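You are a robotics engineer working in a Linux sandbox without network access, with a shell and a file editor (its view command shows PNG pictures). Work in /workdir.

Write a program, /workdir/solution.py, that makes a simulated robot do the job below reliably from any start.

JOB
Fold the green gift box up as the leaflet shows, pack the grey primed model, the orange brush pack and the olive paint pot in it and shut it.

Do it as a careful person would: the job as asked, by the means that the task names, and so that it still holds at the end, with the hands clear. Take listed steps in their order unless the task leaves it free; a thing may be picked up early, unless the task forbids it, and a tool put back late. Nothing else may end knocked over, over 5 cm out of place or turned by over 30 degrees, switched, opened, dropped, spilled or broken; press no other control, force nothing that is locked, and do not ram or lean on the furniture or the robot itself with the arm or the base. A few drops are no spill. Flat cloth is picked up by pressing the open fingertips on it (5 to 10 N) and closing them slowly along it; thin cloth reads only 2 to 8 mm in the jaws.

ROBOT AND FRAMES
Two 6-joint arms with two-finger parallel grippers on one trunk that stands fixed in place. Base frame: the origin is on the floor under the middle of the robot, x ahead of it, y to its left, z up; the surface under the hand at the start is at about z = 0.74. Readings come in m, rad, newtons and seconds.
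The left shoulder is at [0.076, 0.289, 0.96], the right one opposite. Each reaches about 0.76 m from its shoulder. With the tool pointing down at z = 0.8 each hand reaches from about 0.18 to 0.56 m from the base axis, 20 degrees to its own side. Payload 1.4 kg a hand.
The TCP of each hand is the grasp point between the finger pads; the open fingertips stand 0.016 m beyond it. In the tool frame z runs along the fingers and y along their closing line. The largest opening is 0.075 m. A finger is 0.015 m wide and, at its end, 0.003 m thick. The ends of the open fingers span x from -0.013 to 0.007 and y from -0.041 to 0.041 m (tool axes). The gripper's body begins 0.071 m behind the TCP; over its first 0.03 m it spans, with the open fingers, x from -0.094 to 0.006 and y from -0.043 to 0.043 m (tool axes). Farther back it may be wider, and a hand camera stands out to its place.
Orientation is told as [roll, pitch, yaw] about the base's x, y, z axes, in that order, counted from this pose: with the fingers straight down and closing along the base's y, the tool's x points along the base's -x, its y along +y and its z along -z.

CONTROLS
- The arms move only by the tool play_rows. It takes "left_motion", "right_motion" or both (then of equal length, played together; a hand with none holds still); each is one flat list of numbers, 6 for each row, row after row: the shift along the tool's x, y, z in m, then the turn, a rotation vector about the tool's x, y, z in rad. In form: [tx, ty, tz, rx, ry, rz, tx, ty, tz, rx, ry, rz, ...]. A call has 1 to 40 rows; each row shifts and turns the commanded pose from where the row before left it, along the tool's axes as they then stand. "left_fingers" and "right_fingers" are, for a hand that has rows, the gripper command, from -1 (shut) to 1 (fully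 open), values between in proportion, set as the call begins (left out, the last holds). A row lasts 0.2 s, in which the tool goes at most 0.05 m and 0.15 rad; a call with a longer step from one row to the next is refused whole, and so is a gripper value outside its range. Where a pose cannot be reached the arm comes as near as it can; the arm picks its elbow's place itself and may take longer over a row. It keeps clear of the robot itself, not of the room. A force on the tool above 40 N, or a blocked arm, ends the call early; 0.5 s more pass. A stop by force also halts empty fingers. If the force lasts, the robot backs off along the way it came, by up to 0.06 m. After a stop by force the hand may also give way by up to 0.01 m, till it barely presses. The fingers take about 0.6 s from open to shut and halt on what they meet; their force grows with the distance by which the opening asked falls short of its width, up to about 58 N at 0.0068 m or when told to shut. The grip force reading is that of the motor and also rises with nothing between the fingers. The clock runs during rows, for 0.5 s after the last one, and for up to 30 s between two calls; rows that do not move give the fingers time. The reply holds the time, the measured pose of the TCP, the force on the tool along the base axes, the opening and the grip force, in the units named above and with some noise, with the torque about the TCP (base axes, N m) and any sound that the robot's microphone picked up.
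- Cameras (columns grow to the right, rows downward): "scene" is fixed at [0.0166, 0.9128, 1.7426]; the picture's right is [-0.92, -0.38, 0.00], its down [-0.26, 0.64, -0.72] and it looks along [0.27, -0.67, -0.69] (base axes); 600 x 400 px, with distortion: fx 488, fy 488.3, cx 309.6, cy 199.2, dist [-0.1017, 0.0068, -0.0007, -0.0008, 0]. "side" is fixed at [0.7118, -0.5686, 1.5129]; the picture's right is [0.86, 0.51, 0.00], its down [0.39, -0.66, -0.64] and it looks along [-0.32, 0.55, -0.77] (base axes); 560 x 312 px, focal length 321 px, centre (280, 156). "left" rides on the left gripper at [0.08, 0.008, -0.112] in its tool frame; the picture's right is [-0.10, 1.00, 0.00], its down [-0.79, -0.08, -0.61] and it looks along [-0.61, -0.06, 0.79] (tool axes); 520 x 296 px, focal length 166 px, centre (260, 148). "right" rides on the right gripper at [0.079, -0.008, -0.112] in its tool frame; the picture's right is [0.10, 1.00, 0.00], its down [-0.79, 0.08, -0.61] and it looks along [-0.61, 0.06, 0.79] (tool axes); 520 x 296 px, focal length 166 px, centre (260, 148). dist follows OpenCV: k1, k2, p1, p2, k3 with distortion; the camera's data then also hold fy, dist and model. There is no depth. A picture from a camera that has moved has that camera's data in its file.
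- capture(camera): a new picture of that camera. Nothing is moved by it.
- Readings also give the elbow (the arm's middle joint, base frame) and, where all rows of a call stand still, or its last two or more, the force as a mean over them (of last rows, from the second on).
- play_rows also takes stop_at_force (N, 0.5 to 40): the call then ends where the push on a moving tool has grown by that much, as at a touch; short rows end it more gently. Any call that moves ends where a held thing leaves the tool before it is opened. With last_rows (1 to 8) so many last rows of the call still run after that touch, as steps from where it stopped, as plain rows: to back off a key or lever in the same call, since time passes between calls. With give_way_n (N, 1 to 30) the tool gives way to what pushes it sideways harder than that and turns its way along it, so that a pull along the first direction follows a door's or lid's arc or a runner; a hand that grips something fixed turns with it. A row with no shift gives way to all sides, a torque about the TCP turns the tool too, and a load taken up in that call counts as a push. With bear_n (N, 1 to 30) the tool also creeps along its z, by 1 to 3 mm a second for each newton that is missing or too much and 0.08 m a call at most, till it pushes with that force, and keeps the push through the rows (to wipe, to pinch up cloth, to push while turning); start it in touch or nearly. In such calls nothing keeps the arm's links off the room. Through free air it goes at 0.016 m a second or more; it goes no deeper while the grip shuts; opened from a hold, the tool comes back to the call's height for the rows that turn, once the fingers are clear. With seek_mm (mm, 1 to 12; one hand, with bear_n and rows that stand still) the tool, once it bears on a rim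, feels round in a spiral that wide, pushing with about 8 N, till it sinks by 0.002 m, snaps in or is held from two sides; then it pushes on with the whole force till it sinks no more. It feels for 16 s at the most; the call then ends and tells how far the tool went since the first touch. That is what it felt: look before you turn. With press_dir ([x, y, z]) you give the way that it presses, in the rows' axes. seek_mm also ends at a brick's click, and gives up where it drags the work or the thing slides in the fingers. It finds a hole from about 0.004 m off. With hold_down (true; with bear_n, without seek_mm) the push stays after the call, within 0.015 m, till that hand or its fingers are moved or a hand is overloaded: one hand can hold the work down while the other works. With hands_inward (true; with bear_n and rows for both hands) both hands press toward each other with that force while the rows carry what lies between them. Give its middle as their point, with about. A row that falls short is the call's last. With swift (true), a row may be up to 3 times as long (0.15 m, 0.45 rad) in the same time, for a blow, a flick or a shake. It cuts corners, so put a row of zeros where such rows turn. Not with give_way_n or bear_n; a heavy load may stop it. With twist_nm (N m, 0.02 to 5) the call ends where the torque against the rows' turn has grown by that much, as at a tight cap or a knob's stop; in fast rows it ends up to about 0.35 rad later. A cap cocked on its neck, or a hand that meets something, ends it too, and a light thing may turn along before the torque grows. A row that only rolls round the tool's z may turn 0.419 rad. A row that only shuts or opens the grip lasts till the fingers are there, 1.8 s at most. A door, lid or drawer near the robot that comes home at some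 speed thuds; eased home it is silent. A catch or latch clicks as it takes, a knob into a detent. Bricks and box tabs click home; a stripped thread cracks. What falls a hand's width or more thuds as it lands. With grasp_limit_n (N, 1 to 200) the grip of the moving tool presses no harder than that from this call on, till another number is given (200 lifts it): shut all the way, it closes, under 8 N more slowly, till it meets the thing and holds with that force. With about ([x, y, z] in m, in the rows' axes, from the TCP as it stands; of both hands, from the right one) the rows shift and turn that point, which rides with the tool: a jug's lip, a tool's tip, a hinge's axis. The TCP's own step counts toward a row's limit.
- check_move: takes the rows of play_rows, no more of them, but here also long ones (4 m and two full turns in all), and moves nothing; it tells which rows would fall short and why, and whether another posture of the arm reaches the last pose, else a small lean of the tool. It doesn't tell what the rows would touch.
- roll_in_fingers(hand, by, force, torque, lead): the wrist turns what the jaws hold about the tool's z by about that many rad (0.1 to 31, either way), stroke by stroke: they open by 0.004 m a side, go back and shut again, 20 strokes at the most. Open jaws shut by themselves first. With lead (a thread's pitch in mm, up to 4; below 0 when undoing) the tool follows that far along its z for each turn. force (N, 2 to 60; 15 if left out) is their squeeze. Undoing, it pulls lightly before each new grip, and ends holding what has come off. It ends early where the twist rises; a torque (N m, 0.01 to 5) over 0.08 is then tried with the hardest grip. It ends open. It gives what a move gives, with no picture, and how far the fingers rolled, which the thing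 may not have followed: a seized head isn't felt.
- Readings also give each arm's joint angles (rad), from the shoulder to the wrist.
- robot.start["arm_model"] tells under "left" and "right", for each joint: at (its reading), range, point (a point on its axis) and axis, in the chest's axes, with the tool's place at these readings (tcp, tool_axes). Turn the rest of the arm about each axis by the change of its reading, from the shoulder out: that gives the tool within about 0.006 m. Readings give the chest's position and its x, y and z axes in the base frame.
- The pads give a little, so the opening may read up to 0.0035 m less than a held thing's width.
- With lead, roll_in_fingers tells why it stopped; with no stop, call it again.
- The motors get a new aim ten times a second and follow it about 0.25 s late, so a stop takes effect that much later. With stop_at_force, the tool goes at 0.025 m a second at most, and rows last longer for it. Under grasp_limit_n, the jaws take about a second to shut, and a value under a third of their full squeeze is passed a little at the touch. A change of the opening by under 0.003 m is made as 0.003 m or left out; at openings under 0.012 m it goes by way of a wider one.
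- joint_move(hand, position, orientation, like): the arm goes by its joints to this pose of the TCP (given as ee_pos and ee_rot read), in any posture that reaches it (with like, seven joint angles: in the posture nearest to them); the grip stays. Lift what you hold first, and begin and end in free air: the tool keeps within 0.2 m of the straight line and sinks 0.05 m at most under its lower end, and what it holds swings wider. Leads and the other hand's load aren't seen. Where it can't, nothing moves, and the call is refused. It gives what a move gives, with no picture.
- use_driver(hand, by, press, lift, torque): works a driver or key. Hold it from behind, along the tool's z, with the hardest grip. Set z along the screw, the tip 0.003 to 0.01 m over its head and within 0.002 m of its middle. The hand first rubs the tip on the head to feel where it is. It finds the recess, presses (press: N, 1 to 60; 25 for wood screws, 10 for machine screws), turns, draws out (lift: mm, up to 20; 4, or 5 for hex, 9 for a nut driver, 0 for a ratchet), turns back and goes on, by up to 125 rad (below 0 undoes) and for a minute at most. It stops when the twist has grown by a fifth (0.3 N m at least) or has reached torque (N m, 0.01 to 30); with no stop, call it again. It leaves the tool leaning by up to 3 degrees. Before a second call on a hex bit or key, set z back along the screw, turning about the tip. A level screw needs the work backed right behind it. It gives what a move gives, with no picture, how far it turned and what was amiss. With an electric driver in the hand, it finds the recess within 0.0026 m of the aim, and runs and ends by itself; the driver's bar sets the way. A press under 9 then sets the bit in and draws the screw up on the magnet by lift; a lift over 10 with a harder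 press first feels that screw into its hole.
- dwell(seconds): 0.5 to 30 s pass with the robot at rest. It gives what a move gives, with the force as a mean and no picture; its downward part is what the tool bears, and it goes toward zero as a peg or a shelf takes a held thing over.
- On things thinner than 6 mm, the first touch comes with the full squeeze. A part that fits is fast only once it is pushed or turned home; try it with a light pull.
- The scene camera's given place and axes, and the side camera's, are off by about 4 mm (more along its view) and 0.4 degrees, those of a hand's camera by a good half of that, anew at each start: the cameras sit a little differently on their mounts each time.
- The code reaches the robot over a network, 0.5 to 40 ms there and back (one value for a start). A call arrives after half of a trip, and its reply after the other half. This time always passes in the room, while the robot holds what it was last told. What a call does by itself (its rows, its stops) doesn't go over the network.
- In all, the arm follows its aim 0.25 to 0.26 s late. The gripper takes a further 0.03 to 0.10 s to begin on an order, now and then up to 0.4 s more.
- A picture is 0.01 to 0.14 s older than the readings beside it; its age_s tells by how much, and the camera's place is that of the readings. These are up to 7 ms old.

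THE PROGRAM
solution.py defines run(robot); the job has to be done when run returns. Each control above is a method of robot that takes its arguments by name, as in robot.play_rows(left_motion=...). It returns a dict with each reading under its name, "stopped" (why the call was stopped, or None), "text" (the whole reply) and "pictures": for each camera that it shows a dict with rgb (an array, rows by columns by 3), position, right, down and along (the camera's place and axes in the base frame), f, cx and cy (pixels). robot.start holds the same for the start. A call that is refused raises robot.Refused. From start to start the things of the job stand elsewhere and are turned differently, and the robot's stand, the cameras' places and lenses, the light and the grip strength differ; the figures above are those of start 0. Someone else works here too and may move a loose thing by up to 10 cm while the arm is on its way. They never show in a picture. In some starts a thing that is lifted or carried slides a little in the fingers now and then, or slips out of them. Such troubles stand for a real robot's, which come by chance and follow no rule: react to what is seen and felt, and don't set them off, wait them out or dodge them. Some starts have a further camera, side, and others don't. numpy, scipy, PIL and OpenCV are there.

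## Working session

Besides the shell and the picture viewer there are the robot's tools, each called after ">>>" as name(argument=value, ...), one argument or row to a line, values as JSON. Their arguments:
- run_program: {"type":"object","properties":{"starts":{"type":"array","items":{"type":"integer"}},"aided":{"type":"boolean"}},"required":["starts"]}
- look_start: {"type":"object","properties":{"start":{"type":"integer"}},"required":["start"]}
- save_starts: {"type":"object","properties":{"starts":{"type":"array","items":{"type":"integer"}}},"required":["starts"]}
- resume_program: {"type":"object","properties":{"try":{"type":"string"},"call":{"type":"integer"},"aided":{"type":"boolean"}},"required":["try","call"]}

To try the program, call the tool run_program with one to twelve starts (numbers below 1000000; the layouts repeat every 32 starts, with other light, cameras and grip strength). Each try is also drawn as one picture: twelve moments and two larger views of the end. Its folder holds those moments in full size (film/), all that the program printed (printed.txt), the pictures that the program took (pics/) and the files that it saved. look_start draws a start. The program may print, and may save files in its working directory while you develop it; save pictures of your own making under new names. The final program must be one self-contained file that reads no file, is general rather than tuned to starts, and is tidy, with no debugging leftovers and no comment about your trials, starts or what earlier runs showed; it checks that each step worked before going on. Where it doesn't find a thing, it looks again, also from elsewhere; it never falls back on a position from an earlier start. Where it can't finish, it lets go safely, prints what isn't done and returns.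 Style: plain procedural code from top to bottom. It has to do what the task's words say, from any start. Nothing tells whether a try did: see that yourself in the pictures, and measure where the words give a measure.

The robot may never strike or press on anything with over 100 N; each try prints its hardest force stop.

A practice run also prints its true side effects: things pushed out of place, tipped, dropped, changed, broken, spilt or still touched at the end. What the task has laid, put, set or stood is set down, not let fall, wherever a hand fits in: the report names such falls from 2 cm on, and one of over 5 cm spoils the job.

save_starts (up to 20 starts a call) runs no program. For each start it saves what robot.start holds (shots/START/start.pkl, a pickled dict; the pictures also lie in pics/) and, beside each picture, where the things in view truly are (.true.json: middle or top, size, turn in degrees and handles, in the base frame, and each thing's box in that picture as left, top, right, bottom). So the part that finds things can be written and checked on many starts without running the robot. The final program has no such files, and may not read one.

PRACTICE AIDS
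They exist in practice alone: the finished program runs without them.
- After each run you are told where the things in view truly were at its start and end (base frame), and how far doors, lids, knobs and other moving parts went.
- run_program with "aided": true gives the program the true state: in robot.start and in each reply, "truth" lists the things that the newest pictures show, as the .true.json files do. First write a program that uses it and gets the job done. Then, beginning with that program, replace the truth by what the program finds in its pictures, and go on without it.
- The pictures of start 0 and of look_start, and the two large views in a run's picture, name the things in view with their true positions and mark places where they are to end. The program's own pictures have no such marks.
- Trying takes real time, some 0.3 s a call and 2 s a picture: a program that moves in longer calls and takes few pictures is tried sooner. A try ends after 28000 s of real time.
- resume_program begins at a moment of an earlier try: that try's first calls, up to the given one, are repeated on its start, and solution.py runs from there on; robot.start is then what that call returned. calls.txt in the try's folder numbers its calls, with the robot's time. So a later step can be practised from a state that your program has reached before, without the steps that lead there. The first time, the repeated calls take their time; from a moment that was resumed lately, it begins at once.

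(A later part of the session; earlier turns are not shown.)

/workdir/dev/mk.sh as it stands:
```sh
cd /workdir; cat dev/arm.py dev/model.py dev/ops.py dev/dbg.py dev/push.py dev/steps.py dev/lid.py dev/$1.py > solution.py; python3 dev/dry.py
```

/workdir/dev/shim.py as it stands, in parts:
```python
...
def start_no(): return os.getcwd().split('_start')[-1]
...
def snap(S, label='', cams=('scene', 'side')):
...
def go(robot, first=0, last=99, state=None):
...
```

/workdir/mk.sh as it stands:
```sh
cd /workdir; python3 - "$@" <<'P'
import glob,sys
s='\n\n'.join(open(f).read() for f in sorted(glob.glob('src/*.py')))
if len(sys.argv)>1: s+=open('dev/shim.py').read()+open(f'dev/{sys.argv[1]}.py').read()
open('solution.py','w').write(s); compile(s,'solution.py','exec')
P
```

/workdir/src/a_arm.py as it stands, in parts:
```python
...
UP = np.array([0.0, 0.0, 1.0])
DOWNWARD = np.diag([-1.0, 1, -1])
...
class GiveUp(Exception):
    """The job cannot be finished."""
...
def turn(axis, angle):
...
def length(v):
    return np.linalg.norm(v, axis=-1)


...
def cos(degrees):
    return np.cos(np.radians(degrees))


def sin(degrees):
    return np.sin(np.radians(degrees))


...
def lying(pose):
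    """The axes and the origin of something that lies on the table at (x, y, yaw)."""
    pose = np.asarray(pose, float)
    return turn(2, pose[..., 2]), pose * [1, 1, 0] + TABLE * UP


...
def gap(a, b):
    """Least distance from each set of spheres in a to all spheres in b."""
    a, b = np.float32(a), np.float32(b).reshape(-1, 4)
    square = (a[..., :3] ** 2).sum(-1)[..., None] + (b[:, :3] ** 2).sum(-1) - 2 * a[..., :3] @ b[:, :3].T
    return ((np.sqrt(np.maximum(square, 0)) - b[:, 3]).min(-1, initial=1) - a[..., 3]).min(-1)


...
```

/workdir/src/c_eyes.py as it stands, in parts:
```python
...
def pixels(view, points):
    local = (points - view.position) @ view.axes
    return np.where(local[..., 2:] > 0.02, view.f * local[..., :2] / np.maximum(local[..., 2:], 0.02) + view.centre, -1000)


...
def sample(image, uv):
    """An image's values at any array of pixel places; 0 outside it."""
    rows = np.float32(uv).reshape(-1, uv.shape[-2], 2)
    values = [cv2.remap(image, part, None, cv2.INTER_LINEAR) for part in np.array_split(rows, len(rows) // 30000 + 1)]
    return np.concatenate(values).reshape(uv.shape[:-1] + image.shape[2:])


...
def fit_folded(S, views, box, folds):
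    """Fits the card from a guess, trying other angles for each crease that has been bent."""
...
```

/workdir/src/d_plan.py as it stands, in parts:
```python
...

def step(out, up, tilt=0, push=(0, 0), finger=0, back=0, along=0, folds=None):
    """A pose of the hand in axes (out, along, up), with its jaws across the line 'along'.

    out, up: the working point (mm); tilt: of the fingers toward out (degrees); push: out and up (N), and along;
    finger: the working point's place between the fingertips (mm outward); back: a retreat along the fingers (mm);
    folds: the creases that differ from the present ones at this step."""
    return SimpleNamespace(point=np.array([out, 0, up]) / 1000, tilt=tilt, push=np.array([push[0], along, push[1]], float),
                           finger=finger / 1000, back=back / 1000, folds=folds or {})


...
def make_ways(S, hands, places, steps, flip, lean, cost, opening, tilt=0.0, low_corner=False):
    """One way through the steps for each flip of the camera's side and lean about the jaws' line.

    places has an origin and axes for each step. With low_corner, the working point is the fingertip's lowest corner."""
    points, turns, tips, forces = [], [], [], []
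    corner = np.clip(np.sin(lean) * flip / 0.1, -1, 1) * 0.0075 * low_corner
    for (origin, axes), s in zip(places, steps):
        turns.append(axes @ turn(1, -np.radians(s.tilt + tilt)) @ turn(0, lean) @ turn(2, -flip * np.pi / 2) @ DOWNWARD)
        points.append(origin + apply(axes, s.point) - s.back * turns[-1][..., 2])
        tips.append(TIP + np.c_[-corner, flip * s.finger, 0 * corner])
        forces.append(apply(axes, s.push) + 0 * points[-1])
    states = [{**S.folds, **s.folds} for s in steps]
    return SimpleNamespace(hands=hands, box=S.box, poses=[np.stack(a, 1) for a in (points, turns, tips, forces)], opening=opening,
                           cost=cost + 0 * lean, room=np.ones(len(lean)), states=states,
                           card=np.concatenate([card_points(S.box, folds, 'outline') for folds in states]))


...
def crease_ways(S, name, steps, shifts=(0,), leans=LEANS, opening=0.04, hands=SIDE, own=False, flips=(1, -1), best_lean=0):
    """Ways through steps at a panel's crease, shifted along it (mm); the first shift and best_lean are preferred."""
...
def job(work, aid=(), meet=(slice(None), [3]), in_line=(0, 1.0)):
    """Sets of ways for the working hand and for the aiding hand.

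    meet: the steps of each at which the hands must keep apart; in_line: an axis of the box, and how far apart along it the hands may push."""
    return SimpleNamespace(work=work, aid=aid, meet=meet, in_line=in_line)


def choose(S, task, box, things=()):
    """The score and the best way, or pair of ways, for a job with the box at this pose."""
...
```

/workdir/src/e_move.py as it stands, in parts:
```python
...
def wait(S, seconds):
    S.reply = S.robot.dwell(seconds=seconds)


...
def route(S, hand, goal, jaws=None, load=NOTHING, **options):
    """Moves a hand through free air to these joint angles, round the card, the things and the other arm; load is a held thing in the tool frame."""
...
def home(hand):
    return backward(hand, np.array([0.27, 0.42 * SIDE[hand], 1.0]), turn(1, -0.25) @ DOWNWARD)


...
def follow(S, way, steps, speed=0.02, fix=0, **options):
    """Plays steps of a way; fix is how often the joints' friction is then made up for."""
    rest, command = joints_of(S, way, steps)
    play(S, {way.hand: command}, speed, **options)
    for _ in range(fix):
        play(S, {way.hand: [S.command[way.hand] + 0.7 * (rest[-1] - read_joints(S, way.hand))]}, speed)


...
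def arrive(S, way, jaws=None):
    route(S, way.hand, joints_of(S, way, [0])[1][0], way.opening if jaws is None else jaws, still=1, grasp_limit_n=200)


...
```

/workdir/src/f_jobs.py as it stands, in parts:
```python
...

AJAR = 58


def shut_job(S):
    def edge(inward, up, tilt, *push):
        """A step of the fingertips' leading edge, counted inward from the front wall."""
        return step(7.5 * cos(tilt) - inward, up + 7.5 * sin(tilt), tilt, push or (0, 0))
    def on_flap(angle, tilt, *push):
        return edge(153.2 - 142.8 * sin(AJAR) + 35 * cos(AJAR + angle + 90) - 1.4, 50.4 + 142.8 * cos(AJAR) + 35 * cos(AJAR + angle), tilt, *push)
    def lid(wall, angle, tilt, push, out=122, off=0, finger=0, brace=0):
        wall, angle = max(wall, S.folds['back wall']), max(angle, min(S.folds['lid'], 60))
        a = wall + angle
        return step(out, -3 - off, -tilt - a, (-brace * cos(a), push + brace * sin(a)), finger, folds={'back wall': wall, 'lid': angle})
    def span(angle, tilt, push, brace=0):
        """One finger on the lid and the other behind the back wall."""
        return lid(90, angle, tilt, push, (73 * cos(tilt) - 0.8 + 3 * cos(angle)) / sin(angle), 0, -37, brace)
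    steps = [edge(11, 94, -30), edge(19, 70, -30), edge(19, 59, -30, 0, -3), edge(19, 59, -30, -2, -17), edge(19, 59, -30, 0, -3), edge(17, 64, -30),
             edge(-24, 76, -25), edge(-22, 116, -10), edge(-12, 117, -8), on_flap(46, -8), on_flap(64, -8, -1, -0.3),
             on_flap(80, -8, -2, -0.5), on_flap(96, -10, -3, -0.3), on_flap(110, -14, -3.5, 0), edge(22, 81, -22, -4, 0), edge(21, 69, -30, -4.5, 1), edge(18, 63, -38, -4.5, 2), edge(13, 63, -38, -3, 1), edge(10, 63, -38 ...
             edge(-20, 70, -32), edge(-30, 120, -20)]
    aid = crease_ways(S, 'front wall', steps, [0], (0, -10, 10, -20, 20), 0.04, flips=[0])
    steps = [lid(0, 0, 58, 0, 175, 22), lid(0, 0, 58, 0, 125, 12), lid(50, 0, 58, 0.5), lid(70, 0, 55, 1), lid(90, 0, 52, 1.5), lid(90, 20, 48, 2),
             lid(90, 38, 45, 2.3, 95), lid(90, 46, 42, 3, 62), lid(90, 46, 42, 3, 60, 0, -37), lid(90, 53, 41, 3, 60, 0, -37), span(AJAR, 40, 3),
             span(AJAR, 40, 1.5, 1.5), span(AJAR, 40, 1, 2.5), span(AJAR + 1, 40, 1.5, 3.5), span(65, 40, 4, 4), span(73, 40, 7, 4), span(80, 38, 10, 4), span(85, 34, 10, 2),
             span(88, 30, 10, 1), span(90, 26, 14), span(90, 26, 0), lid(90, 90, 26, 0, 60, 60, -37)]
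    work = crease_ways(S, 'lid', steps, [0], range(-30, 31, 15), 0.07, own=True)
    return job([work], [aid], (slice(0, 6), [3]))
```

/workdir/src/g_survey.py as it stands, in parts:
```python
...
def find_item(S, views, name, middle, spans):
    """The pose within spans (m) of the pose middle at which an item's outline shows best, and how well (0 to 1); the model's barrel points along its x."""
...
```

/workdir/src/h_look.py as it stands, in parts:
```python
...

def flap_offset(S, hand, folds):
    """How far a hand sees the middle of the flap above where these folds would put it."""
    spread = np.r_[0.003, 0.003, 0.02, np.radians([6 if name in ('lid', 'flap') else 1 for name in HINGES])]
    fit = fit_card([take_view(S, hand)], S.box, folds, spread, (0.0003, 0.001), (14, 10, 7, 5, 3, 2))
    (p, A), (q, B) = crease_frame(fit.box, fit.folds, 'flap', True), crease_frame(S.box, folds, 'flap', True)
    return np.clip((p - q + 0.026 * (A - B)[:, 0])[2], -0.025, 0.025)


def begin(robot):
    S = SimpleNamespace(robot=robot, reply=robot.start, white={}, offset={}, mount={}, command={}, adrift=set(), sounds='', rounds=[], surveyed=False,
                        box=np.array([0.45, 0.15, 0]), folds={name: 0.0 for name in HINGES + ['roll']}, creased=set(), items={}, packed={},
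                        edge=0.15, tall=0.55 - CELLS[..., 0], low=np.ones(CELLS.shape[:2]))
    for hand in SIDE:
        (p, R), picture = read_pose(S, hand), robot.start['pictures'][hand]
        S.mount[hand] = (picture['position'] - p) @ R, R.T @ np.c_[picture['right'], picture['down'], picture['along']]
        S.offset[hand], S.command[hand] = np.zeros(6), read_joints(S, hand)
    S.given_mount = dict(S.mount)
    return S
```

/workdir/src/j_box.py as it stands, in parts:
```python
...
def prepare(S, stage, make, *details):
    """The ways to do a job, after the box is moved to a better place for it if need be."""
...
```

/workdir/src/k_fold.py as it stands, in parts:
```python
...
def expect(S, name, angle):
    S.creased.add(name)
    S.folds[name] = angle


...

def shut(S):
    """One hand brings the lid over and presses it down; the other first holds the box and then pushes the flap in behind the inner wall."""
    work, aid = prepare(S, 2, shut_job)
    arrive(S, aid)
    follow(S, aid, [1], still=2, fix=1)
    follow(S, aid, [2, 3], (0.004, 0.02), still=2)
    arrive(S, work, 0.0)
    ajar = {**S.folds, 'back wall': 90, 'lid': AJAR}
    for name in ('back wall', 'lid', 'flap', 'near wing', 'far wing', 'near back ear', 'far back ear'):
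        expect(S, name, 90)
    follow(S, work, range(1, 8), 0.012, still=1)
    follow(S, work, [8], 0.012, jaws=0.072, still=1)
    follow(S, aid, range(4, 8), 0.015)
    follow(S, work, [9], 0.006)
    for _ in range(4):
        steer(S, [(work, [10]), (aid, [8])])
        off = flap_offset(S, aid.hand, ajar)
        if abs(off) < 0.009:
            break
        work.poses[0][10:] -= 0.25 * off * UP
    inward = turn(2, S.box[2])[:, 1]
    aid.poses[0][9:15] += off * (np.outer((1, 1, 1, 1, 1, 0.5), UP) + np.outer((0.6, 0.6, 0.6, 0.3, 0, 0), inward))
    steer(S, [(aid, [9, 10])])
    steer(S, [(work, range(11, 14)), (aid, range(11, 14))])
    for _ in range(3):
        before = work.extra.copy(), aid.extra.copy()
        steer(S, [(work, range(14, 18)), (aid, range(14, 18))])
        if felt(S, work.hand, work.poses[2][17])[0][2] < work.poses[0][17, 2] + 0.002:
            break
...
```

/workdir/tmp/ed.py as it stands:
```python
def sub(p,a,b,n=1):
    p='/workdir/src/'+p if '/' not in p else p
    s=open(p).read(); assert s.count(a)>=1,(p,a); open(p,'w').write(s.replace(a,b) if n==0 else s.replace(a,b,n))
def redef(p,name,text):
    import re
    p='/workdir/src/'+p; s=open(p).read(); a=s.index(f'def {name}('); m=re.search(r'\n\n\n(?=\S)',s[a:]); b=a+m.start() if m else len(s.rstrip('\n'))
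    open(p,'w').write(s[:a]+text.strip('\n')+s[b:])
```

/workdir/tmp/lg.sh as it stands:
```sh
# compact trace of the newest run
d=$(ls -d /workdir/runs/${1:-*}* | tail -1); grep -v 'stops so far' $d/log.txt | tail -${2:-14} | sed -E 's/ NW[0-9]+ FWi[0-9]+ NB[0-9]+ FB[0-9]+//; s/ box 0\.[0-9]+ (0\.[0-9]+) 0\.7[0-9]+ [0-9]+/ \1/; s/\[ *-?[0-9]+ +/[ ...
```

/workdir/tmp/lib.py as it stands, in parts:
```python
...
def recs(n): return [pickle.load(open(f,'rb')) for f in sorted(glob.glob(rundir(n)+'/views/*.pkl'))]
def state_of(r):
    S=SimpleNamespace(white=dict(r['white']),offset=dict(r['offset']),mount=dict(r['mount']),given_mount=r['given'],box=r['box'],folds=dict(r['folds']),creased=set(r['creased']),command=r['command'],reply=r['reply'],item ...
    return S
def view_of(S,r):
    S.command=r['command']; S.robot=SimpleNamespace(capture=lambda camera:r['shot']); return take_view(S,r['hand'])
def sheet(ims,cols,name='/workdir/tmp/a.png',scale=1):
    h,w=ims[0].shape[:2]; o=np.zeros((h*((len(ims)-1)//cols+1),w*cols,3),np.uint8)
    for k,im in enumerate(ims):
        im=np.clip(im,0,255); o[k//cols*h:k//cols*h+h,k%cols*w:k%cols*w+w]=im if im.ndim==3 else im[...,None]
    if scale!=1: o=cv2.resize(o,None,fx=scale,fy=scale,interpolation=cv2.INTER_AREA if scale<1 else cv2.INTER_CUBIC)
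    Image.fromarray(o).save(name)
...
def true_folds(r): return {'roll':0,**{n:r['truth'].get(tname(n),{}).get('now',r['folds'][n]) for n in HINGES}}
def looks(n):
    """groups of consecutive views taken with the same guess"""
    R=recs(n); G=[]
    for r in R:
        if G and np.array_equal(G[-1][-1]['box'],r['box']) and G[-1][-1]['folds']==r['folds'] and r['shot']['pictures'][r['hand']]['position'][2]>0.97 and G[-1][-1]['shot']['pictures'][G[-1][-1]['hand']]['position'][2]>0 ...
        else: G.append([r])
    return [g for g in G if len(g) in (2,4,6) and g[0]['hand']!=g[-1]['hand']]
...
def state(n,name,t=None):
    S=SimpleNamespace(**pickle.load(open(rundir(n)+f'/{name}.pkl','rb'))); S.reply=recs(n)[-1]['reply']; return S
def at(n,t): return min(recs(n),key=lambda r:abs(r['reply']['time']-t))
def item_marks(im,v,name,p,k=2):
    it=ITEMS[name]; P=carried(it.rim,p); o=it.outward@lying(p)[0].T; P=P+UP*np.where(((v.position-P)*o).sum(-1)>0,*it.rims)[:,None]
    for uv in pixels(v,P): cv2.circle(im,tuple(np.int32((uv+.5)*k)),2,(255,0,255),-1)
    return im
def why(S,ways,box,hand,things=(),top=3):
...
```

```bash
cd /workdir; cp -r src tmp/src_107; cat > tmp/e.py <<'E'
exec(open('/workdir/tmp/ed.py').read())
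sub('f_jobs.py','AJAR = 58\n\n\n','')
redef('f_jobs.py','shut_job','''
def shut_job(S):
    def upon(out, up, *push):
        """The backs of both fingers over the front wall."""
        return step(out, up, -30, push or (0, 0), across=0)
    def pinch(lid, flap, *push, back=0):
        """The outer finger on the flap and the inner one on the lid."""
        reach = 142.8 + 28 * cos(flap) / sin(flap) + 1.4
        return step(reach * sin(lid) + 28 * cos(lid) - 153.2, 50.4 + reach * cos(lid) - 28 * sin(lid), 54 - lid, push or (0, 0), 25, back)
    def lid(wall, angle, tilt, push, out=122, off=0, finger=0, brace=0):
        wall, angle = max(wall, S.folds['back wall']), max(angle, S.folds['lid'])
        a = wall + angle
        return step(out, -3 - off, -tilt - a, (-brace * cos(a), push + brace * sin(a)), finger, folds={'back wall': wall, 'lid': angle})
    def span(angle, tilt, push, brace=0):
        """One finger on the lid and the other behind the back wall."""
        return lid(90, angle, tilt, push, (73 * cos(tilt) - 0.8 + 3 * cos(angle)) / sin(angle), 0, -37, brace)
    ajar = np.clip(S.folds['lid'] + 14, 62, 69)
    steps = [upon(-4, 90), upon(-12, 66), upon(-12, 55, 0, -3), upon(-12, 55, -2, -17), upon(-12, 55, 0, -3), upon(-10, 60), upon(32, 75), upon(45, 130),
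             pinch(52, 50, back=45), pinch(52, 50), pinch(ajar, 56, 0.5, -1.5), pinch(ajar, 75, -1.5, -1.5), pinch(ajar, 93, -3, -2),
             pinch(ajar + 1, 110, -3.5, -3), pinch(71, 110, -3.5, -3.5), pinch(78, 108, -3.5, -4), pinch(78, 100, -2, -2, back=5),
             pinch(78, 84, back=12), pinch(78, 70, back=70)]
    aid = crease_ways(S, 'front wall', steps, [0], (0, -10, 10, -20, 20), 0.05)
    steps = [lid(0, 0, 58, 0, 175, 22), lid(0, 0, 58, 0, 125, 12), lid(50, 0, 58, 0.5), lid(70, 0, 55, 1), lid(90, 0, 52, 1.5), lid(90, 20, 48, 2),
             lid(90, 38, 45, 2.3, 95), lid(90, 46, 42, 3, 62), lid(90, 46, 42, 3, 60, 0, -37), lid(90, 51, 42, 3, 62, 0, -37), span(54, 44, 3),
             span(54, 44, 0, 0.5), span(54, 44, 0, 1.5), span(54, 44, 0, 2.5), span(56, 43, 0, 3), span(68, 40, 0, 3), span(78, 38, 4, 3),
             span(82, 36, 9, 2), span(88, 30, 10, 1), span(90, 26, 14), span(90, 26, 0), lid(90, 90, 26, 0, 60, 60, -37)]
    work = crease_ways(S, 'lid', steps, [0], range(-30, 31, 15), 0.07, own=True)
    return job([work], [aid], (slice(0, 6), [3]))
''')
sub('d_plan.py','along=0, folds=None):','along=0, folds=None, across=1):')
sub('d_plan.py','''folds: the creases that differ from the present ones at this step."""''','''folds: the creases that differ from the present ones at this step; across: 0 turns the jaws along the line."""''')
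sub('d_plan.py','folds=folds or {})','folds=folds or {}, across=across)')
sub('d_plan.py','turn(2, -flip * np.pi / 2) @ DOWNWARD','turn(2, -flip * s.across * np.pi / 2) @ DOWNWARD')
redef('k_fold.py','shut','''
def shut(S):
    """One hand brings the lid over and backs its wall; the other first holds the box and then tucks the flap in behind the inner wall."""
    work, aid = prepare(S, 2, shut_job)
    arrive(S, aid)
    follow(S, aid, [1], still=2, fix=1)
    follow(S, aid, [2, 3], (0.004, 0.02), still=2)
    arrive(S, work, 0.0)
    for name in ('back wall', 'lid', 'flap', 'near wing', 'far wing', 'near back ear', 'far back ear'):
        expect(S, name, 90)
    follow(S, work, range(1, 8), 0.012, still=1)
    follow(S, work, [8], 0.012, jaws=0.072, still=1)
    follow(S, aid, range(4, 9), 0.015)
    follow(S, work, [9], 0.006)
    steer(S, [(work, [10, 10, 11, 12, 13, 14, 15, 15, 16, 17, 18]), (aid, [8, 9, 10, 11, 12, 13, 14, 15, 15, 16, 17])])
    follow(S, aid, [18], 0.015)
    route(S, aid.hand, home(aid.hand), 0.0)
    follow(S, work, [19], 0.012, still=2)
    wait(S, 25)
    follow(S, work, [20, 21], 0.012)
''')
s=open('/workdir/src/h_look.py').read(); a=s.index('def flap_offset'); b=s.index('def begin'); open('/workdir/src/h_look.py','w').write(s[:a]+s[b:])
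E
python3 tmp/e.py; cat > dev/r2.py <<'E'
_play, _steer = play, steer
TR = [0]
def play(S, goals, *a, **k):
    _play(S, goals, *a, **k)
    if TR[0]:
        TR[0] += 1
        if TR[0] % 2: snap(S, TR[1][TR[0] // 2 - 1], ('side',))
def steer(S, parts):
    for (way, _), e in zip(parts, ERR): way.poses[0] = way.poses[0] + turn(2, S.box[2]) @ e / 1000
    ERR[:] = 0
    TR[:] = 1, list(parts[1][1]); _steer(S, parts); TR[0] = 0
    if STOP: raise GiveUp('enough')
ERR = np.array([(0, -2, -4), (0, 2, 2)]); STOP = 0
def run(robot): go(robot, 10, 10, f'/workdir/runs/092_start{start_no()}/stage10.pkl')
E
./mk.sh r2; cat > tmp/t.py <<'E'
exec(open('/workdir/tmp/lib.py').read())
S=state('092_start11','stage10'); 
for box in ([0.416,0.045,0.31],):
    S.box=np.array(box); task=shut_job(S); sc,w=choose(S,task,S.box); print(sc,[(x.hand,x.index) for x in w])
    why(S,task.aid[0],S.box,'right'); why(S,task.work[0],S.box,'left')
    a,b=w
    for i,j in zip([10, 10, 11, 12, 13, 14, 15, 15, 16, 17, 18],[8, 9, 10, 11, 12, 13, 14, 15, 15, 16, 17]): print(i,j,round(float(gap(a.shape[0,i],b.shape[0,j]))*1e3),((b.poses[0][j]-lying(S.box)[1])@turn(2,S.box[2])*1e3).round(),((a.poses[0][i]-lying(S.box)[1])@turn(2,S.box[2])*1e3).round())
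E
OMP_NUM_THREADS=1 python3 tmp/t.py
```

```text
0.589827865376195 [('left', np.int64(2)), ('right', np.int64(7))]
  right 7 0.59 {'joint': (0.59, 8), 'lag': (0.8, 3)}
  right 9 0.07 {'lag': (0.07, 3)}
  right 5 -1.55 {'joint': (-1.55, 8)}
  left 2 0.98 {}
  left 3 0.42 {'over': (0.42, 1)}
  left 1 -0.21 {'body': (-0.21, 0)}
10 8 71 [ -8. -71. 177.] [ 0. 25. 92.]
10 9 51 [ -0. -73. 133.] [ 0. 25. 92.]
11 10 49 [ -0. -81. 104.] [ 0. 25. 92.]
12 11 38 [ -0. -70.  98.] [ 0. 25. 92.]
13 12 29 [ -0. -63.  94.] [ 0. 25. 92.]
14 13 21 [ -0. -56.  88.] [ 0. 24. 89.]
15 14 24 [ -0. -59.  69.] [ 0. 21. 76.]
15 15 28 [ -0. -61.  53.] [ 0. 21. 76.]
16 15 27 [ -0. -61.  53.] [-0. 20. 66.]
17 16 34 [ -1. -67.  58.] [-0. 18. 62.]
18 17 44 [ -2. -78.  66.] [-0. 14. 56.]
```

```bash
cd /workdir; cat > tmp/e.py <<'E'
exec(open('/workdir/tmp/ed.py').read())
sub('f_jobs.py','upon(45, 130),','upon(32, 155),')
sub('f_jobs.py','pinch(52, 50, back=45)','pinch(54, 50, back=28)')
sub('f_jobs.py','pinch(52, 50), pinch','pinch(54, 50), pinch')
sub('k_fold.py','''    follow(S, aid, range(4, 9), 0.015)
    follow(S, work, [9], 0.006)
    steer(S, [(work, [10, 10, 11, 12, 13, 14, 15, 15, 16, 17, 18]), (aid, [8, 9,''','''    follow(S, aid, range(4, 8), 0.015)
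    follow(S, work, [9, 10], 0.006)
    follow(S, aid, [8])
    steer(S, [(work, [10, 11, 12, 13, 14, 15, 15, 16, 17, 18]), (aid, [9,''')
E
python3 tmp/e.py; ./mk.sh r2; OMP_NUM_THREADS=1 python3 tmp/t.py | head -4
```

```text
0.7984027014214495 [('left', np.int64(2)), ('right', np.int64(7))]
  right 7 0.80 {'lag': (0.8, 3)}
  right 9 0.07 {'lag': (0.07, 3)}
  right 5 -1.25 {'joint': (-1.25, 8)}
```

>>> resume_program(
  try="092_start11",
  call=628,
  aided=true,
)

```text
start 11: the program ran to its end; ended at 1417 s after 66 calls; force stops 0; side effects: none; picture: runs/108_start11/film.png
truly, at the start (base frame, m): green gift box middle [0.366, 0.139, 0.741], turned 11.0 degrees; grey primed model middle [0.558, -0.133, 0.757], turned -138.0 degrees; green gift box inside top [0.366, 0.14, 0.743], turned 11.0 degrees; orange brush pack middle [0.289, -0.173, 0.75], turned -138.0 degrees; olive paint pot middle [0.384, -0.155, 0.756], turned 176.0 degrees; green gift box left side middle [0.252, 0.116, 0.741], turned to 0.0 degrees (shut 90.0, open 0.0); green gift box front wall middle [0.386, 0.039, 0.741], turned to -0.0 degrees (shut 90.0, open 0.0); green gift box left front ear middle [0.272, 0.016, 0.741], turned to -0.0 degrees (shut 90.0, open 0.0); green gift box wall top middle [0.391, 0.012, 0.741], turned to -0.0 degrees (shut 90.0, open 0.0); green gift box back wall middle [0.347, 0.238, 0.741], turned to -0.0 degrees (shut 90.0, open 0.0); green gift box left back ear middle [0.233, 0.215, 0.741], turned to 0.0 degrees (shut 90.0, open 0.0); green gift box inner wall middle [0.397, -0.015, 0.741], turned to 0.0 degrees (shut 90.0, open 0.0); green gift box right side middle [0.48, 0.161, 0.741], turned to 0.0 degrees (shut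 90.0, open 0.0); green gift box right front ear middle [0.5, 0.061, 0.741], turned to -0.0 degrees (shut 90.0, open 0.0); green gift box right back ear middle [0.461, 0.26, 0.741], turned to 0.0 degrees (shut 90.0, open 0.0); green gift box lid middle [0.328, 0.332, 0.741], turned to 0.0 degrees (shut 90.0, open 0.0)
truly, at the end (base frame, m): blue box lid middle [0.386, -0.595, 0.757], turned -90.0 degrees; green gift box back wall middle [0.398, 0.101, 0.766], turned to 87.4 degrees (shut 90.0, open 0.0)
truly, parts that move: green gift box left side turns from 90 (shut) to 0 (open) degrees: 0 at the start, 0 to 90.2 on the way, 90.2 at the end; green gift box front wall turns from 90 (shut) to 0 (open) degrees: -0 at the start, -0 to 90.5 on the way, 89.4 at the end; green gift box left front ear turns from 90 (shut) to 0 (open) degrees: -0 at the start, -0 to -0 on the way, -0 at the end; green gift box wall top turns from 90 (shut) to 0 (open) degrees: -0 at the start, -0 to 93.8 on the way, 93.3 at the end; green gift box back wall turns from 90 (shut) to 0 (open) degrees: -0 at the start, -0 to 90.5 on the way, 87.4 at the end; green gift box left back ear turns from 90 (shut) to 0 (open) degrees: 0 at the start, 0 to 90 on the way, 89.4 at the end; green gift box inner wall turns from 90 (shut) to 0 (open) degrees: 0 at the start, 0 to 103.1 on the way, 85.9 at the end; green gift box right side turns from 90 (shut) to 0 (open) degrees: 0 at the start, 0 to 89.7 on the way, 89.7 at the end
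done shut_box 66 box 0.419 0.039 18 off [ 0.2 12.8  2.8] NB=86(89) FB=90 BW=88 LID=88(92) NW=90 FWi=90 FL=90(87)
```

```bash
cd /workdir; sh tmp/lg.sh 108 14
```

```text
1308s look box 0.416 0.046 18 off [-0.6 14.7 2.6] NB=90 FB=90 BW=19 LID=-4(-1) NW=90 FWi=90 FL=64(60)
1311s prepare l2:0.80 r7:0.79
1345s 9 0.030 BW90 LID56 FL60 l [50 64] f[-3.7 -4.9] r [-48 132] f[-0.1 -0.9]
1347s 10 0.030 BW90 LID61 FL62 l [51 62] f[-2.9 -2. ] r [-58 105] f[0.2 0.4]
1350s 11 0.029 BW90 LID58 FL86 l [50 62] f[-4.5 -2.3] r [-43 105] f[1.9 -0.6]
1352s 12 0.029 BW90 LID58 FL108 l [49 62] f[-5. -2.5] r [-33 100] f[2.7 -1. ]
1354s 13 0.029 BW89 LID61 FL117 l [49 61] f[-5.7 -2.8] r [-29 95] f[3.6 -2.2]
1356s 14 0.029 BW88 LID72 FL120 l [48 51] f[-7. -5.3] r [-32 73] f[2. 0.3]
1359s 15 0.028 BW89 LID76 FL118 l [47 48] f[-6. -3.4] r [-36 65] f[2.2 0.1]
1361s 15 0.026 BW90 LID76 FL120 l [44 47] f[-8.2 -12. ] r [-38 64] f[2.2 0.4]
1364s 16 0.026 BW90 LID92 FL87 l [43 32] f[-1.8 -11.2] r [-42 73] f[0.5 0.9]
1366s 17 0.026 BW90 LID92 FL88 l [44 35] f[-1.3 -15.3] r [-57 83] f[-0.2 0.2]
1408s look box 0.419 0.039 18 off [ 0.2 12.8 2.8] NB=86(89) FB=90 BW=88 LID=88(92) NW=90 FWi=90 FL=90(87)
1408s let_go
```

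```bash
cd /workdir; sed -i 's/^ERR = .*/ERR = np.array([(0, 3, 4), (0, -4, -4)]); STOP = 0/' dev/r2.py; ./mk.sh r2
```

```text
(no output)
```

>>> resume_program(
  try="092_start11",
  call=628,
  aided=true,
)

```text
start 11: the program ran to its end; ended at 1418 s after 66 calls; force stops 0; side effects: none; picture: runs/109_start11/film.png
truly, at the start (base frame, m): green gift box middle [0.366, 0.139, 0.741], turned 11.0 degrees; grey primed model middle [0.558, -0.133, 0.757], turned -138.0 degrees; green gift box inside top [0.366, 0.14, 0.743], turned 11.0 degrees; orange brush pack middle [0.289, -0.173, 0.75], turned -138.0 degrees; olive paint pot middle [0.384, -0.155, 0.756], turned 176.0 degrees; green gift box left side middle [0.252, 0.116, 0.741], turned to 0.0 degrees (shut 90.0, open 0.0); green gift box front wall middle [0.386, 0.039, 0.741], turned to -0.0 degrees (shut 90.0, open 0.0); green gift box left front ear middle [0.272, 0.016, 0.741], turned to -0.0 degrees (shut 90.0, open 0.0); green gift box wall top middle [0.391, 0.012, 0.741], turned to -0.0 degrees (shut 90.0, open 0.0); green gift box back wall middle [0.347, 0.238, 0.741], turned to -0.0 degrees (shut 90.0, open 0.0); green gift box left back ear middle [0.233, 0.215, 0.741], turned to 0.0 degrees (shut 90.0, open 0.0); green gift box inner wall middle [0.397, -0.015, 0.741], turned to 0.0 degrees (shut 90.0, open 0.0); green gift box right side middle [0.48, 0.161, 0.741], turned to 0.0 degrees (shut 90.0, open 0.0); green gift box right front ear middle [0.5, 0.061, 0.741], turned to -0.0 degrees (shut 90.0, open 0.0); green gift box right back ear middle [0.461, 0.26, 0.741], turned to 0.0 degrees (shut 90.0, open 0.0); green gift box lid middle [0.328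, 0.332, 0.741], turned to 0.0 degrees (shut 90.0, open 0.0)
truly, at the end (base frame, m): blue box lid middle [0.386, -0.595, 0.757], turned -90.0 degrees; green gift box back wall middle [0.394, 0.11, 0.766], turned to 87.6 degrees (shut 90.0, open 0.0)
truly, parts that move: green gift box left side turns from 90 (shut) to 0 (open) degrees: 0 at the start, 0 to 90.2 on the way, 90.2 at the end; green gift box front wall turns from 90 (shut) to 0 (open) degrees: -0 at the start, -0 to 90.5 on the way, 89.4 at the end; green gift box left front ear turns from 90 (shut) to 0 (open) degrees: -0 at the start, -0 to -0 on the way, -0 at the end; green gift box wall top turns from 90 (shut) to 0 (open) degrees: -0 at the start, -0 to 93 on the way, 92.9 at the end; green gift box back wall turns from 90 (shut) to 0 (open) degrees: -0 at the start, -0 to 90.5 on the way, 87.6 at the end; green gift box left back ear turns from 90 (shut) to 0 (open) degrees: 0 at the start, 0 to 90 on the way, 89.5 at the end; green gift box inner wall turns from 90 (shut) to 0 (open) degrees: 0 at the start, 0 to 103 on the way, 86.3 at the end; green gift box right side turns from 90 (shut) to 0 (open) degrees: 0 at the start, 0 to 89.7 on the way, 89.7 at the end
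done shut_box 66 box 0.413 0.048 17 off [-1. 13.  2.] NB=86(90) FB=90 BW=87 LID=93 NW=90 FWi=91 FL=90(85)
```

```bash
cd /workdir; sh tmp/lg.sh 109 12
```

```text
1346s 9 0.031 BW90 LID53 FL60 l [57 67] f[-1.4 -2. ] r [-54 127] f[-0.1 -1.4]
1348s 10 0.030 BW90 LID65 FL60 l [54 73] f[-1.3 -0.8] r [-62 99] f[-0.3 0.5]
1351s 11 0.030 BW89 LID63 FL76 l [53 73] f[-2.8 -1.9] r [-47 100] f[1. -1.1]
1353s 12 0.030 BW88 LID64 FL93 l [53 72] f[-3.1 -1.9] r [-38 96] f[1.9 -2.1]
1355s 13 0.031 BW84 LID70 FL94 l [55 69] f[-3.9 -2.5] r [-35 90] f[3.1 -3.7]
1357s 14 0.032 BW86 LID81 FL94 l [53 57] f[-4.4 -3.2] r [-40 65] f[2.4 0.3]
1359s 15 0.032 BW87 LID85 FL92 l [53 56] f[-5. -3.3] r [-43 58] f[2. -0.4]
1362s 15 0.035 BW87 LID85 FL92 l [54 43] f[-3.8 -4.7] r [-41 59] f[1.1 -0.5]
1364s 16 0.035 BW88 LID95 FL84 l [57 33] f[-0.3 -4.3] r [-49 67] f[-0.4 0.9]
1367s 17 0.035 BW88 LID95 FL84 l [59 35] f[-2. -7.3] r [-65 76] f[-0. 0.5]
1409s look box 0.413 0.048 17 off [-1. 13. 2.] NB=86(90) FB=90 BW=87 LID=93 NW=90 FWi=91 FL=90(85)
1409s let_go
```

```bash
cd /workdir; cat > tmp/e.py <<'E'
exec(open('/workdir/tmp/ed.py').read())
sub('f_jobs.py','pinch(ajar + 1, 110, -3.5, -3), pinch(71, 110, -3.5, -3.5), pinch(78, 108, -3.5, -4), pinch(78, 100, -2, -2, back=5)','pinch(ajar + 1, 110, -3.5, -2.3), pinch(71, 110, -3, -1.5), pinch(78, 108, -3, -1.5), pinch(78, 100, -2, -1, back=5)')
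E
python3 tmp/e.py; cat > tmp/t.py <<'E'
exec(open('/workdir/tmp/lib.py').read())
for n in (107,108,109,100,'092_start11','092_start3'):
    G=looks(n)[-1]; S=state_of(G[0]); V=[view_of(S,r) for r in G[:2]]; T=true_folds(G[-1]); t=time.time()
    print(n,len(G),'true',[round(T[k]) for k in ('back wall','lid','flap')])
    for w,l,f in ((90,90,88),(55,55,60),(50,35,60),(20,0,60),(75,75,40)):
        folds={**S.folds,'back wall':w,'lid':l,'flap':f}
        fit=fit_folded(S,V,S.box,folds); print('  ',(w,l,f),'->',[round(fit.folds[k]) for k in ('back wall','lid','flap')],round(fit.merit),round(fit.found.sum()),round(fit.due.sum()),((fit.box-S.box)*[1e3,1e3,57]).round())
    print(round(time.time()-t,1))
E
OMP_NUM_THREADS=1 python3 tmp/t.py
```

```text
107 2 true [17, 0, 60]
   (90, 90, 88) -> [101, 78, 89] 144 168 230 [-3.  5.  0.]
   (55, 55, 60) -> [112, 66, 110] 142 168 232 [-3.  5.  0.]
   (50, 35, 60) -> [4, 18, 51] 251 273 328 [-3.  5.  0.]
   (20, 0, 60) -> [18, -3, 64] 264 285 338 [-3.  5.  0.]
   (75, 75, 40) -> [101, 78, 89] 144 168 229 [-3.  5.  0.]
4.8
108 2 true [87, 92, 87]
   (90, 90, 88) -> [88, 88, 88] 159 180 233 [ 3. -7.  0.]
   (55, 55, 60) -> [88, 87, 65] 154 177 236 [ 3. -7.  0.]
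   (50, 35, 60) -> [128, 45, 122] 136 166 239 [ 3. -7.  0.]
   (20, 0, 60) -> [127, 55, 61] 117 158 260 [ 3. -7.  0.]
   (75, 75, 40) -> [86, 89, 61] 156 177 229 [ 3. -7.  0.]
6.1
109 2 true [88, 95, 85]
   (90, 90, 88) -> [87, 93, 88] 168 193 255 [-3.  3. -1.]
   (55, 55, 60) -> [104, 75, 90] 152 181 255 [-3.  3. -1.]
   (50, 35, 60) -> [108, 71, 95] 153 184 260 [-3.  3. -1.]
   (20, 0, 60) -> [127, 46, 57] 130 165 253 [-3.  2. -1.]
   (75, 75, 40) -> [86, 88, 58] 152 175 231 [-3.  3. -1.]
6.0
100 2 true [17, -1, 60]
   (90, 90, 88) -> [99, 80, 87] 135 161 224 [-2.  4.  1.]
   (55, 55, 60) -> [-17, 52, 11] 209 242 325 [-3.  4.  1.]
   (50, 35, 60) -> [10, 10, 54] 253 273 323 [-3.  4.  1.]
   (20, 0, 60) -> [19, -3, 64] 262 283 334 [-3.  5.  1.]
   (75, 75, 40) -> [98, 80, 86] 132 159 229 [-2.  4.  1.]
4.5
092_start11 6 true [52, 56, 9]
   (90, 90, 88) -> [100, 79, 85] 101 137 226 [  8. -14.   2.]
   (55, 55, 60) -> [55, 54, 10] 163 180 223 [  5. -12.   2.]
   (50, 35, 60) -> [55, 54, 10] 163 180 223 [  5. -12.   2.]
   (20, 0, 60) -> [107, -2, 60] 107 150 258 [ 10. -13.   2.]
   (75, 75, 40) -> [65, 41, 21] 151 176 239 [  5. -12.   2.]
5.0
092_start3 2 true [50, 40, 56]
   (90, 90, 88) -> [83, 3, 87] 119 148 221 [  5. -15.  -5.]
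   (55, 55, 60) -> [55, 35, 56] 153 168 204 [ -1. -17.  -4.]
   (50, 35, 60) -> [59, 31, 60] 158 173 212 [ -1. -17.  -4.]
   (20, 0, 60) -> [97, -4, 105] 105 142 236 [  4. -14.  -5.]
   (75, 75, 40) -> [39, 75, 45] 87 122 210 [  3. -15.  -4.]
5.6
```

```bash
cd /workdir; grep -v 'stops so far' runs/092_start3/log.txt | grep -n -i -E 'pot|seek|sight_item|## ' | cut -c1-170 | tail -32
```

```text
1:0s ## 0 get_ready call 0 real 0
3:36s   survey edge 0.340 {'model': [0.627, -0.254, 1.348], 'brush pack': [0.474, -0.263, 1.625], 'paint pot': [0.545, -0.258, 0.0]}
4:36s ## 1 clear_table call 24 real 37
6:48s   sight_item 7 [ 0.624 -0.251  1.306]
7:50s   sight_item 2 [ 0.624 -0.252  1.33 ]
8:68s   sight_item 11 [ 0.487 -0.421  0.957]
9:68s ## 2 place_blank call 42 real 62
22:195s ## 3 fold_sides call 100 real 173
43:422s ## 4 fold_ears call 186 real 400
67:662s ## 5 fold_front call 278 real 685
78:762s ## 6 lock_front call 324 real 819
84:817s ## 7 fold_back call 349 real 887
89:888s ## 8 fold_lid call 372 real 995
116:1117s ## 9 pack_items call 500 real 1306
118:1121s   sight_item 6 [ 0.487 -0.426  0.967]
119:1123s   sight_item 3 [ 0.486 -0.428  0.993]
121:1146s   sight_item 11 [0.417 0.066 0.527]
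124:1154s   sight_item 2 [ 0.476 -0.263  1.621]
125:1156s   sight_item 0 [ 0.476 -0.263  1.623]
127:1177s   sight_item 8 [0.443 0.014 0.559]
129:1181s carry_item paint pot [0.502 0.051 0.563] True
130:1185s !! Miss the paint pot is not where it was ['sight_item:1300']
133:1201s seek_item paint pot
134:1216s ## 10 shut_box call 567 real 1381
```

```bash
cd /workdir; cat > tmp/t.py <<'E'
exec(open('/workdir/tmp/lib.py').read())
n='092_start3'; R=[r for r in recs(n) if 1184<r['reply']['time']<1217]; print([(round(r['reply']['time']),r['hand']) for r in R])
S=state(n,'stage9'); S.box=R[0]['box']; V=[view_of(S,r) for r in R]
for r in R: print(r['truth'].get('olive paint pot',{}).get('centre'),r['truth'].get('olive paint pot',{}).get('time'))
p,q=find_item(S,V[:1],'paint pot',S.items['paint pot'],(0.11,0.11)); print(S.items['paint pot'],p,q)
p2,q2=find_item(S,V[-4:],'paint pot',(0.5,0,0),(0.3,0.46)); print(p2,q2)
p3,q3=find_item(S,V[-4:],'paint pot',(0.54,-0.26,0),(0.03,0.03)); print(p3,q3)
ims=[]
for v in V[:1]+V[-4:]:
    im=np.clip(v.rgb,0,255).astype(np.uint8).copy()
    for x in (p,p2,p3): item_marks(im,v,'paint pot',x,1)
    ims.append(im)
sheet(ims[:1]+ims[-3:],2)
E
OMP_NUM_THREADS=1 python3 tmp/t.py
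```

```text
[(1185, 'right'), (1197, 'left'), (1201, 'right'), (1206, 'left'), (1209, 'left'), (1213, 'right'), (1216, 'right')]
[0.54, -0.267, 0.756] None
[0.54, -0.267, 0.756] None
[0.54, -0.267, 0.756] None
[0.54, -0.267, 0.756] None
[0.54, -0.267, 0.756] None
[0.54, -0.267, 0.756] None
[0.54, -0.267, 0.756] None
[ 0.545 -0.258  0.   ] [ 0.538 -0.259  0.   ] 0.41644504666328425
[0.418 0.065 0.   ] 0.5409467742737545
[ 0.547 -0.255  0.   ] 0.3433166897815207
```

View /workdir/tmp/a.png

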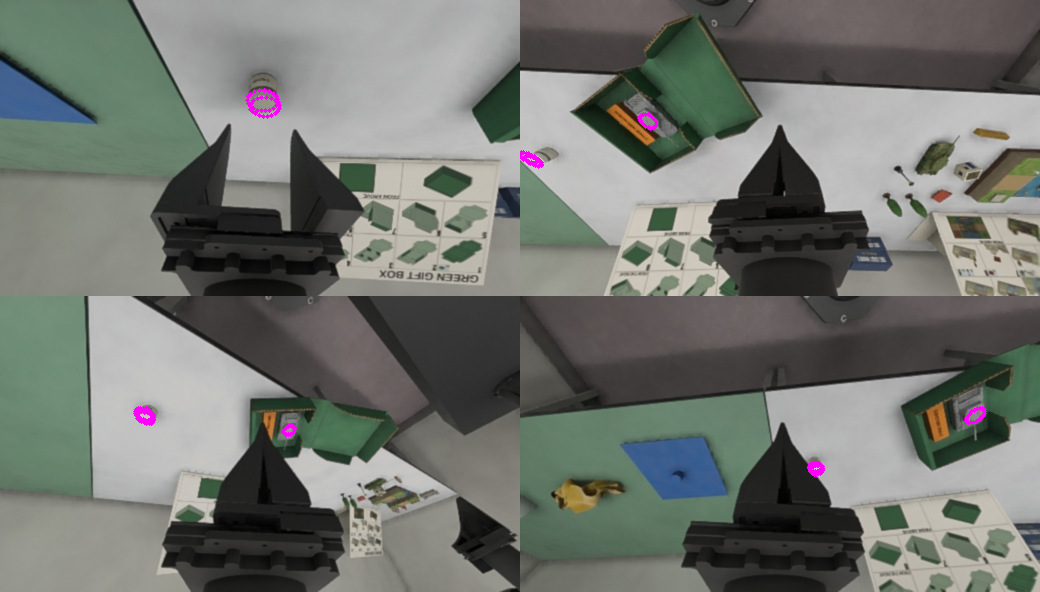

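```bash
cd /workdir; cat > tmp/t.py <<'E'
exec(open('/workdir/tmp/lib.py').read())
ims=[]
for n in ('092_start3','092_start11','092_start2','092_start0'):
    R=recs(n); c=[]
    for r in R:
        t=r['truth'].get('olive paint pot')
        if not t: continue
        P=r['shot']['pictures'][r['hand']]; A=np.c_[P['right'],P['down'],P['along']]; l=(np.array(t['centre'])-P['position'])@A
        u,v=P['f']*l[:2]/l[2]+[P['cx'],P['cy']]
        if l[2]>0 and 30<u<490 and 25<v<140: c.append((l[2],u,v,r))
    c.sort(key=lambda x:x[0])
    for z,u,v,r in c[:2]+c[len(c)//3:len(c)//3+1]+c[len(c)*2//3:len(c)*2//3+1]:
        S=state_of(r); V=view_of(S,r); k=z/0.04
        ims.append(cv2.warpAffine(np.clip(V.rgb,0,255),np.array([[k,0,100-u*k],[0,k,100-v*k]]),(200,200),flags=cv2.INTER_CUBIC))
sheet(ims,4)
E
OMP_NUM_THREADS=1 python3 tmp/t.py; cat tmp/t2.py | head -30
```

```text
exec(open('/workdir/tmp/lib.py').read())
R=recs(88); S0=pickle.load(open(rundir(88)+'/stage1.pkl','rb'))
for k in [10,15,16,17,18,19,20,21,26,27,28]:
    r=R[k]; S=state_of(r); S.tall=S0['tall']; S.edge=S0['edge']; v=view_of(S,r); t=time.time()
    print(k,*[(p,round(q,2)) for p,q in [find_item(S,[v],'model',np.array((0.48,-0.153,0) if k<28 else (0.48,-0.28,0))+d,(0.11,0.11)) for d in ((0,0,-2.7),(0.06,0.05,-1.1),(-0.05,0.08,0.4))]],round(time.time()-t,1))
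# false-positive level
for k in (29,30,31,48):
    r=R[k]; S=state_of(r); S.tall=S0['tall']; S.edge=S0['edge']; v=view_of(S,r)
    print(k,[(n,round(find_item(S,[v],n,np.array((0.33,-0.1,0) if k<40 else (0.45,0.1,0)),(0.11,0.11))[1],2)) for n in ITEMS])
```

View /workdir/tmp/a.png

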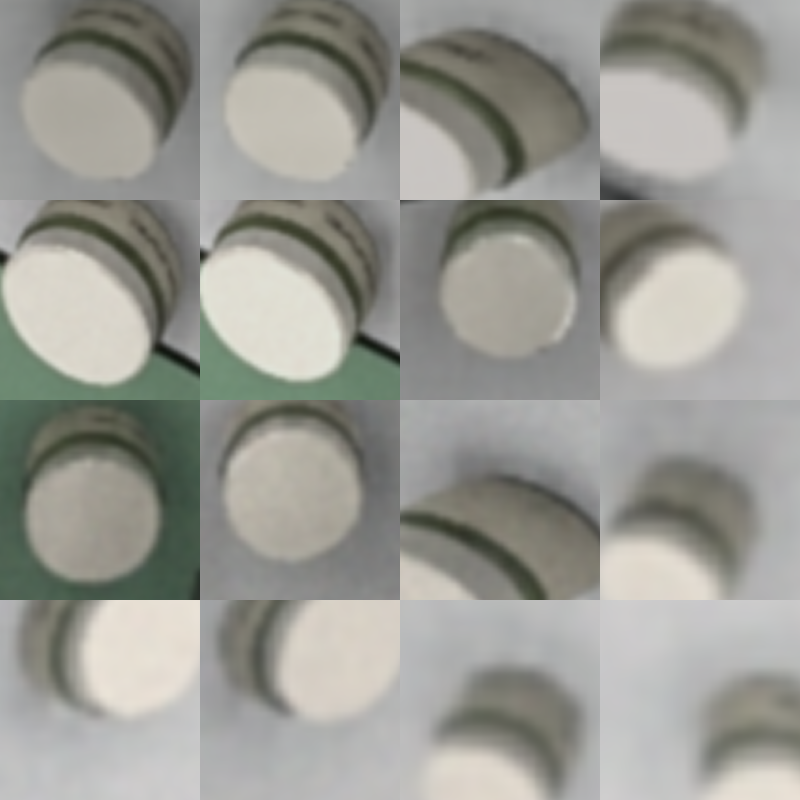

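```bash
cd /workdir; ls -d runs/*/views | while read d; do echo -n "$(dirname $d | cut -d/ -f2):$(ls $d | wc -l) "; done | tr ' ' '\n' | awk -F: '$2>=10' | tr '\n' ' '; cat > tmp/t.py <<'E'
exec(open('/workdir/tmp/lib.py').read())
for n,t in (('092_start3',1185),('092_start11',None)):
    R=recs(n); S0=state(n,'stage9')
    r=at(n,t) if t else min([r for r in R if r['reply']['time']>1100],key=lambda r:abs(length(r['shot']['pictures'][r['hand']]['position']-np.r_[S0.items['paint pot'][:2],0.76])-0.19))
    S=state_of(r); S.tall=S0.tall; S.edge=S0.edge; v=view_of(S,r); p,q=find_item(S,[v],'paint pot',S0.items['paint pot'],(0.02,0.02)); print(p,q)
    o=np.r_[(v.position-lying(p)[1])[:2],0]; o/=length(o)
    for z in range(-4,38,2): print(z,sample(v.rgb,pixels(v,(lying(p)[1]+0.016*o+z/1000*UP)[None]))[0].round().astype(int),end=' ')
    print()
E
OMP_NUM_THREADS=1 python3 tmp/t.py
```

```text
087_start11:12 088_start22:61 089_start22:30 090_start22:71 091_start22:22 092_start0:30 092_start11:133 092_start2:187 092_start3:120 [ 0.538 -0.259  0.   ] 0.41644504666328425
-4 [130 131 130] -2 [129 130 129] 0 [127 128 127] 2 [122 123 122] 4 [114 116 115] 6 [108 110 109] 8 [100 101  99] 10 [77 78 73] 12 [96 94 86] 14 [104 101  91] 16 [102 100  90] 18 [72 70 61] 20 [81 79 69] 22 [119 116 105] 24 [124 122 110] 26 [119 118 106] 28 [71 74 59] 30 [67 71 56] 32 [ 98 101  89] 34 [124 124 116] 36 [124 123 117] 
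[ 0.396 -0.297  0.   ] 0.7499999999999999
-4 [137 137 135] -2 [132 131 130] 0 [126 125 125] 2 [121 121 119] 4 [108 106 101] 6 [108 105  96] 8 [119 116 104] 10 [119 114 103] 12 [97 93 83] 14 [89 86 76] 16 [118 115 102] 18 [134 131 117] 20 [132 130 115] 22 [92 92 76] 24 [62 65 48] 26 [79 81 66] 28 [130 130 119] 30 [147 145 138] 32 [147 144 137] 34 [157 154 146] 36 [194 190 180] 
```

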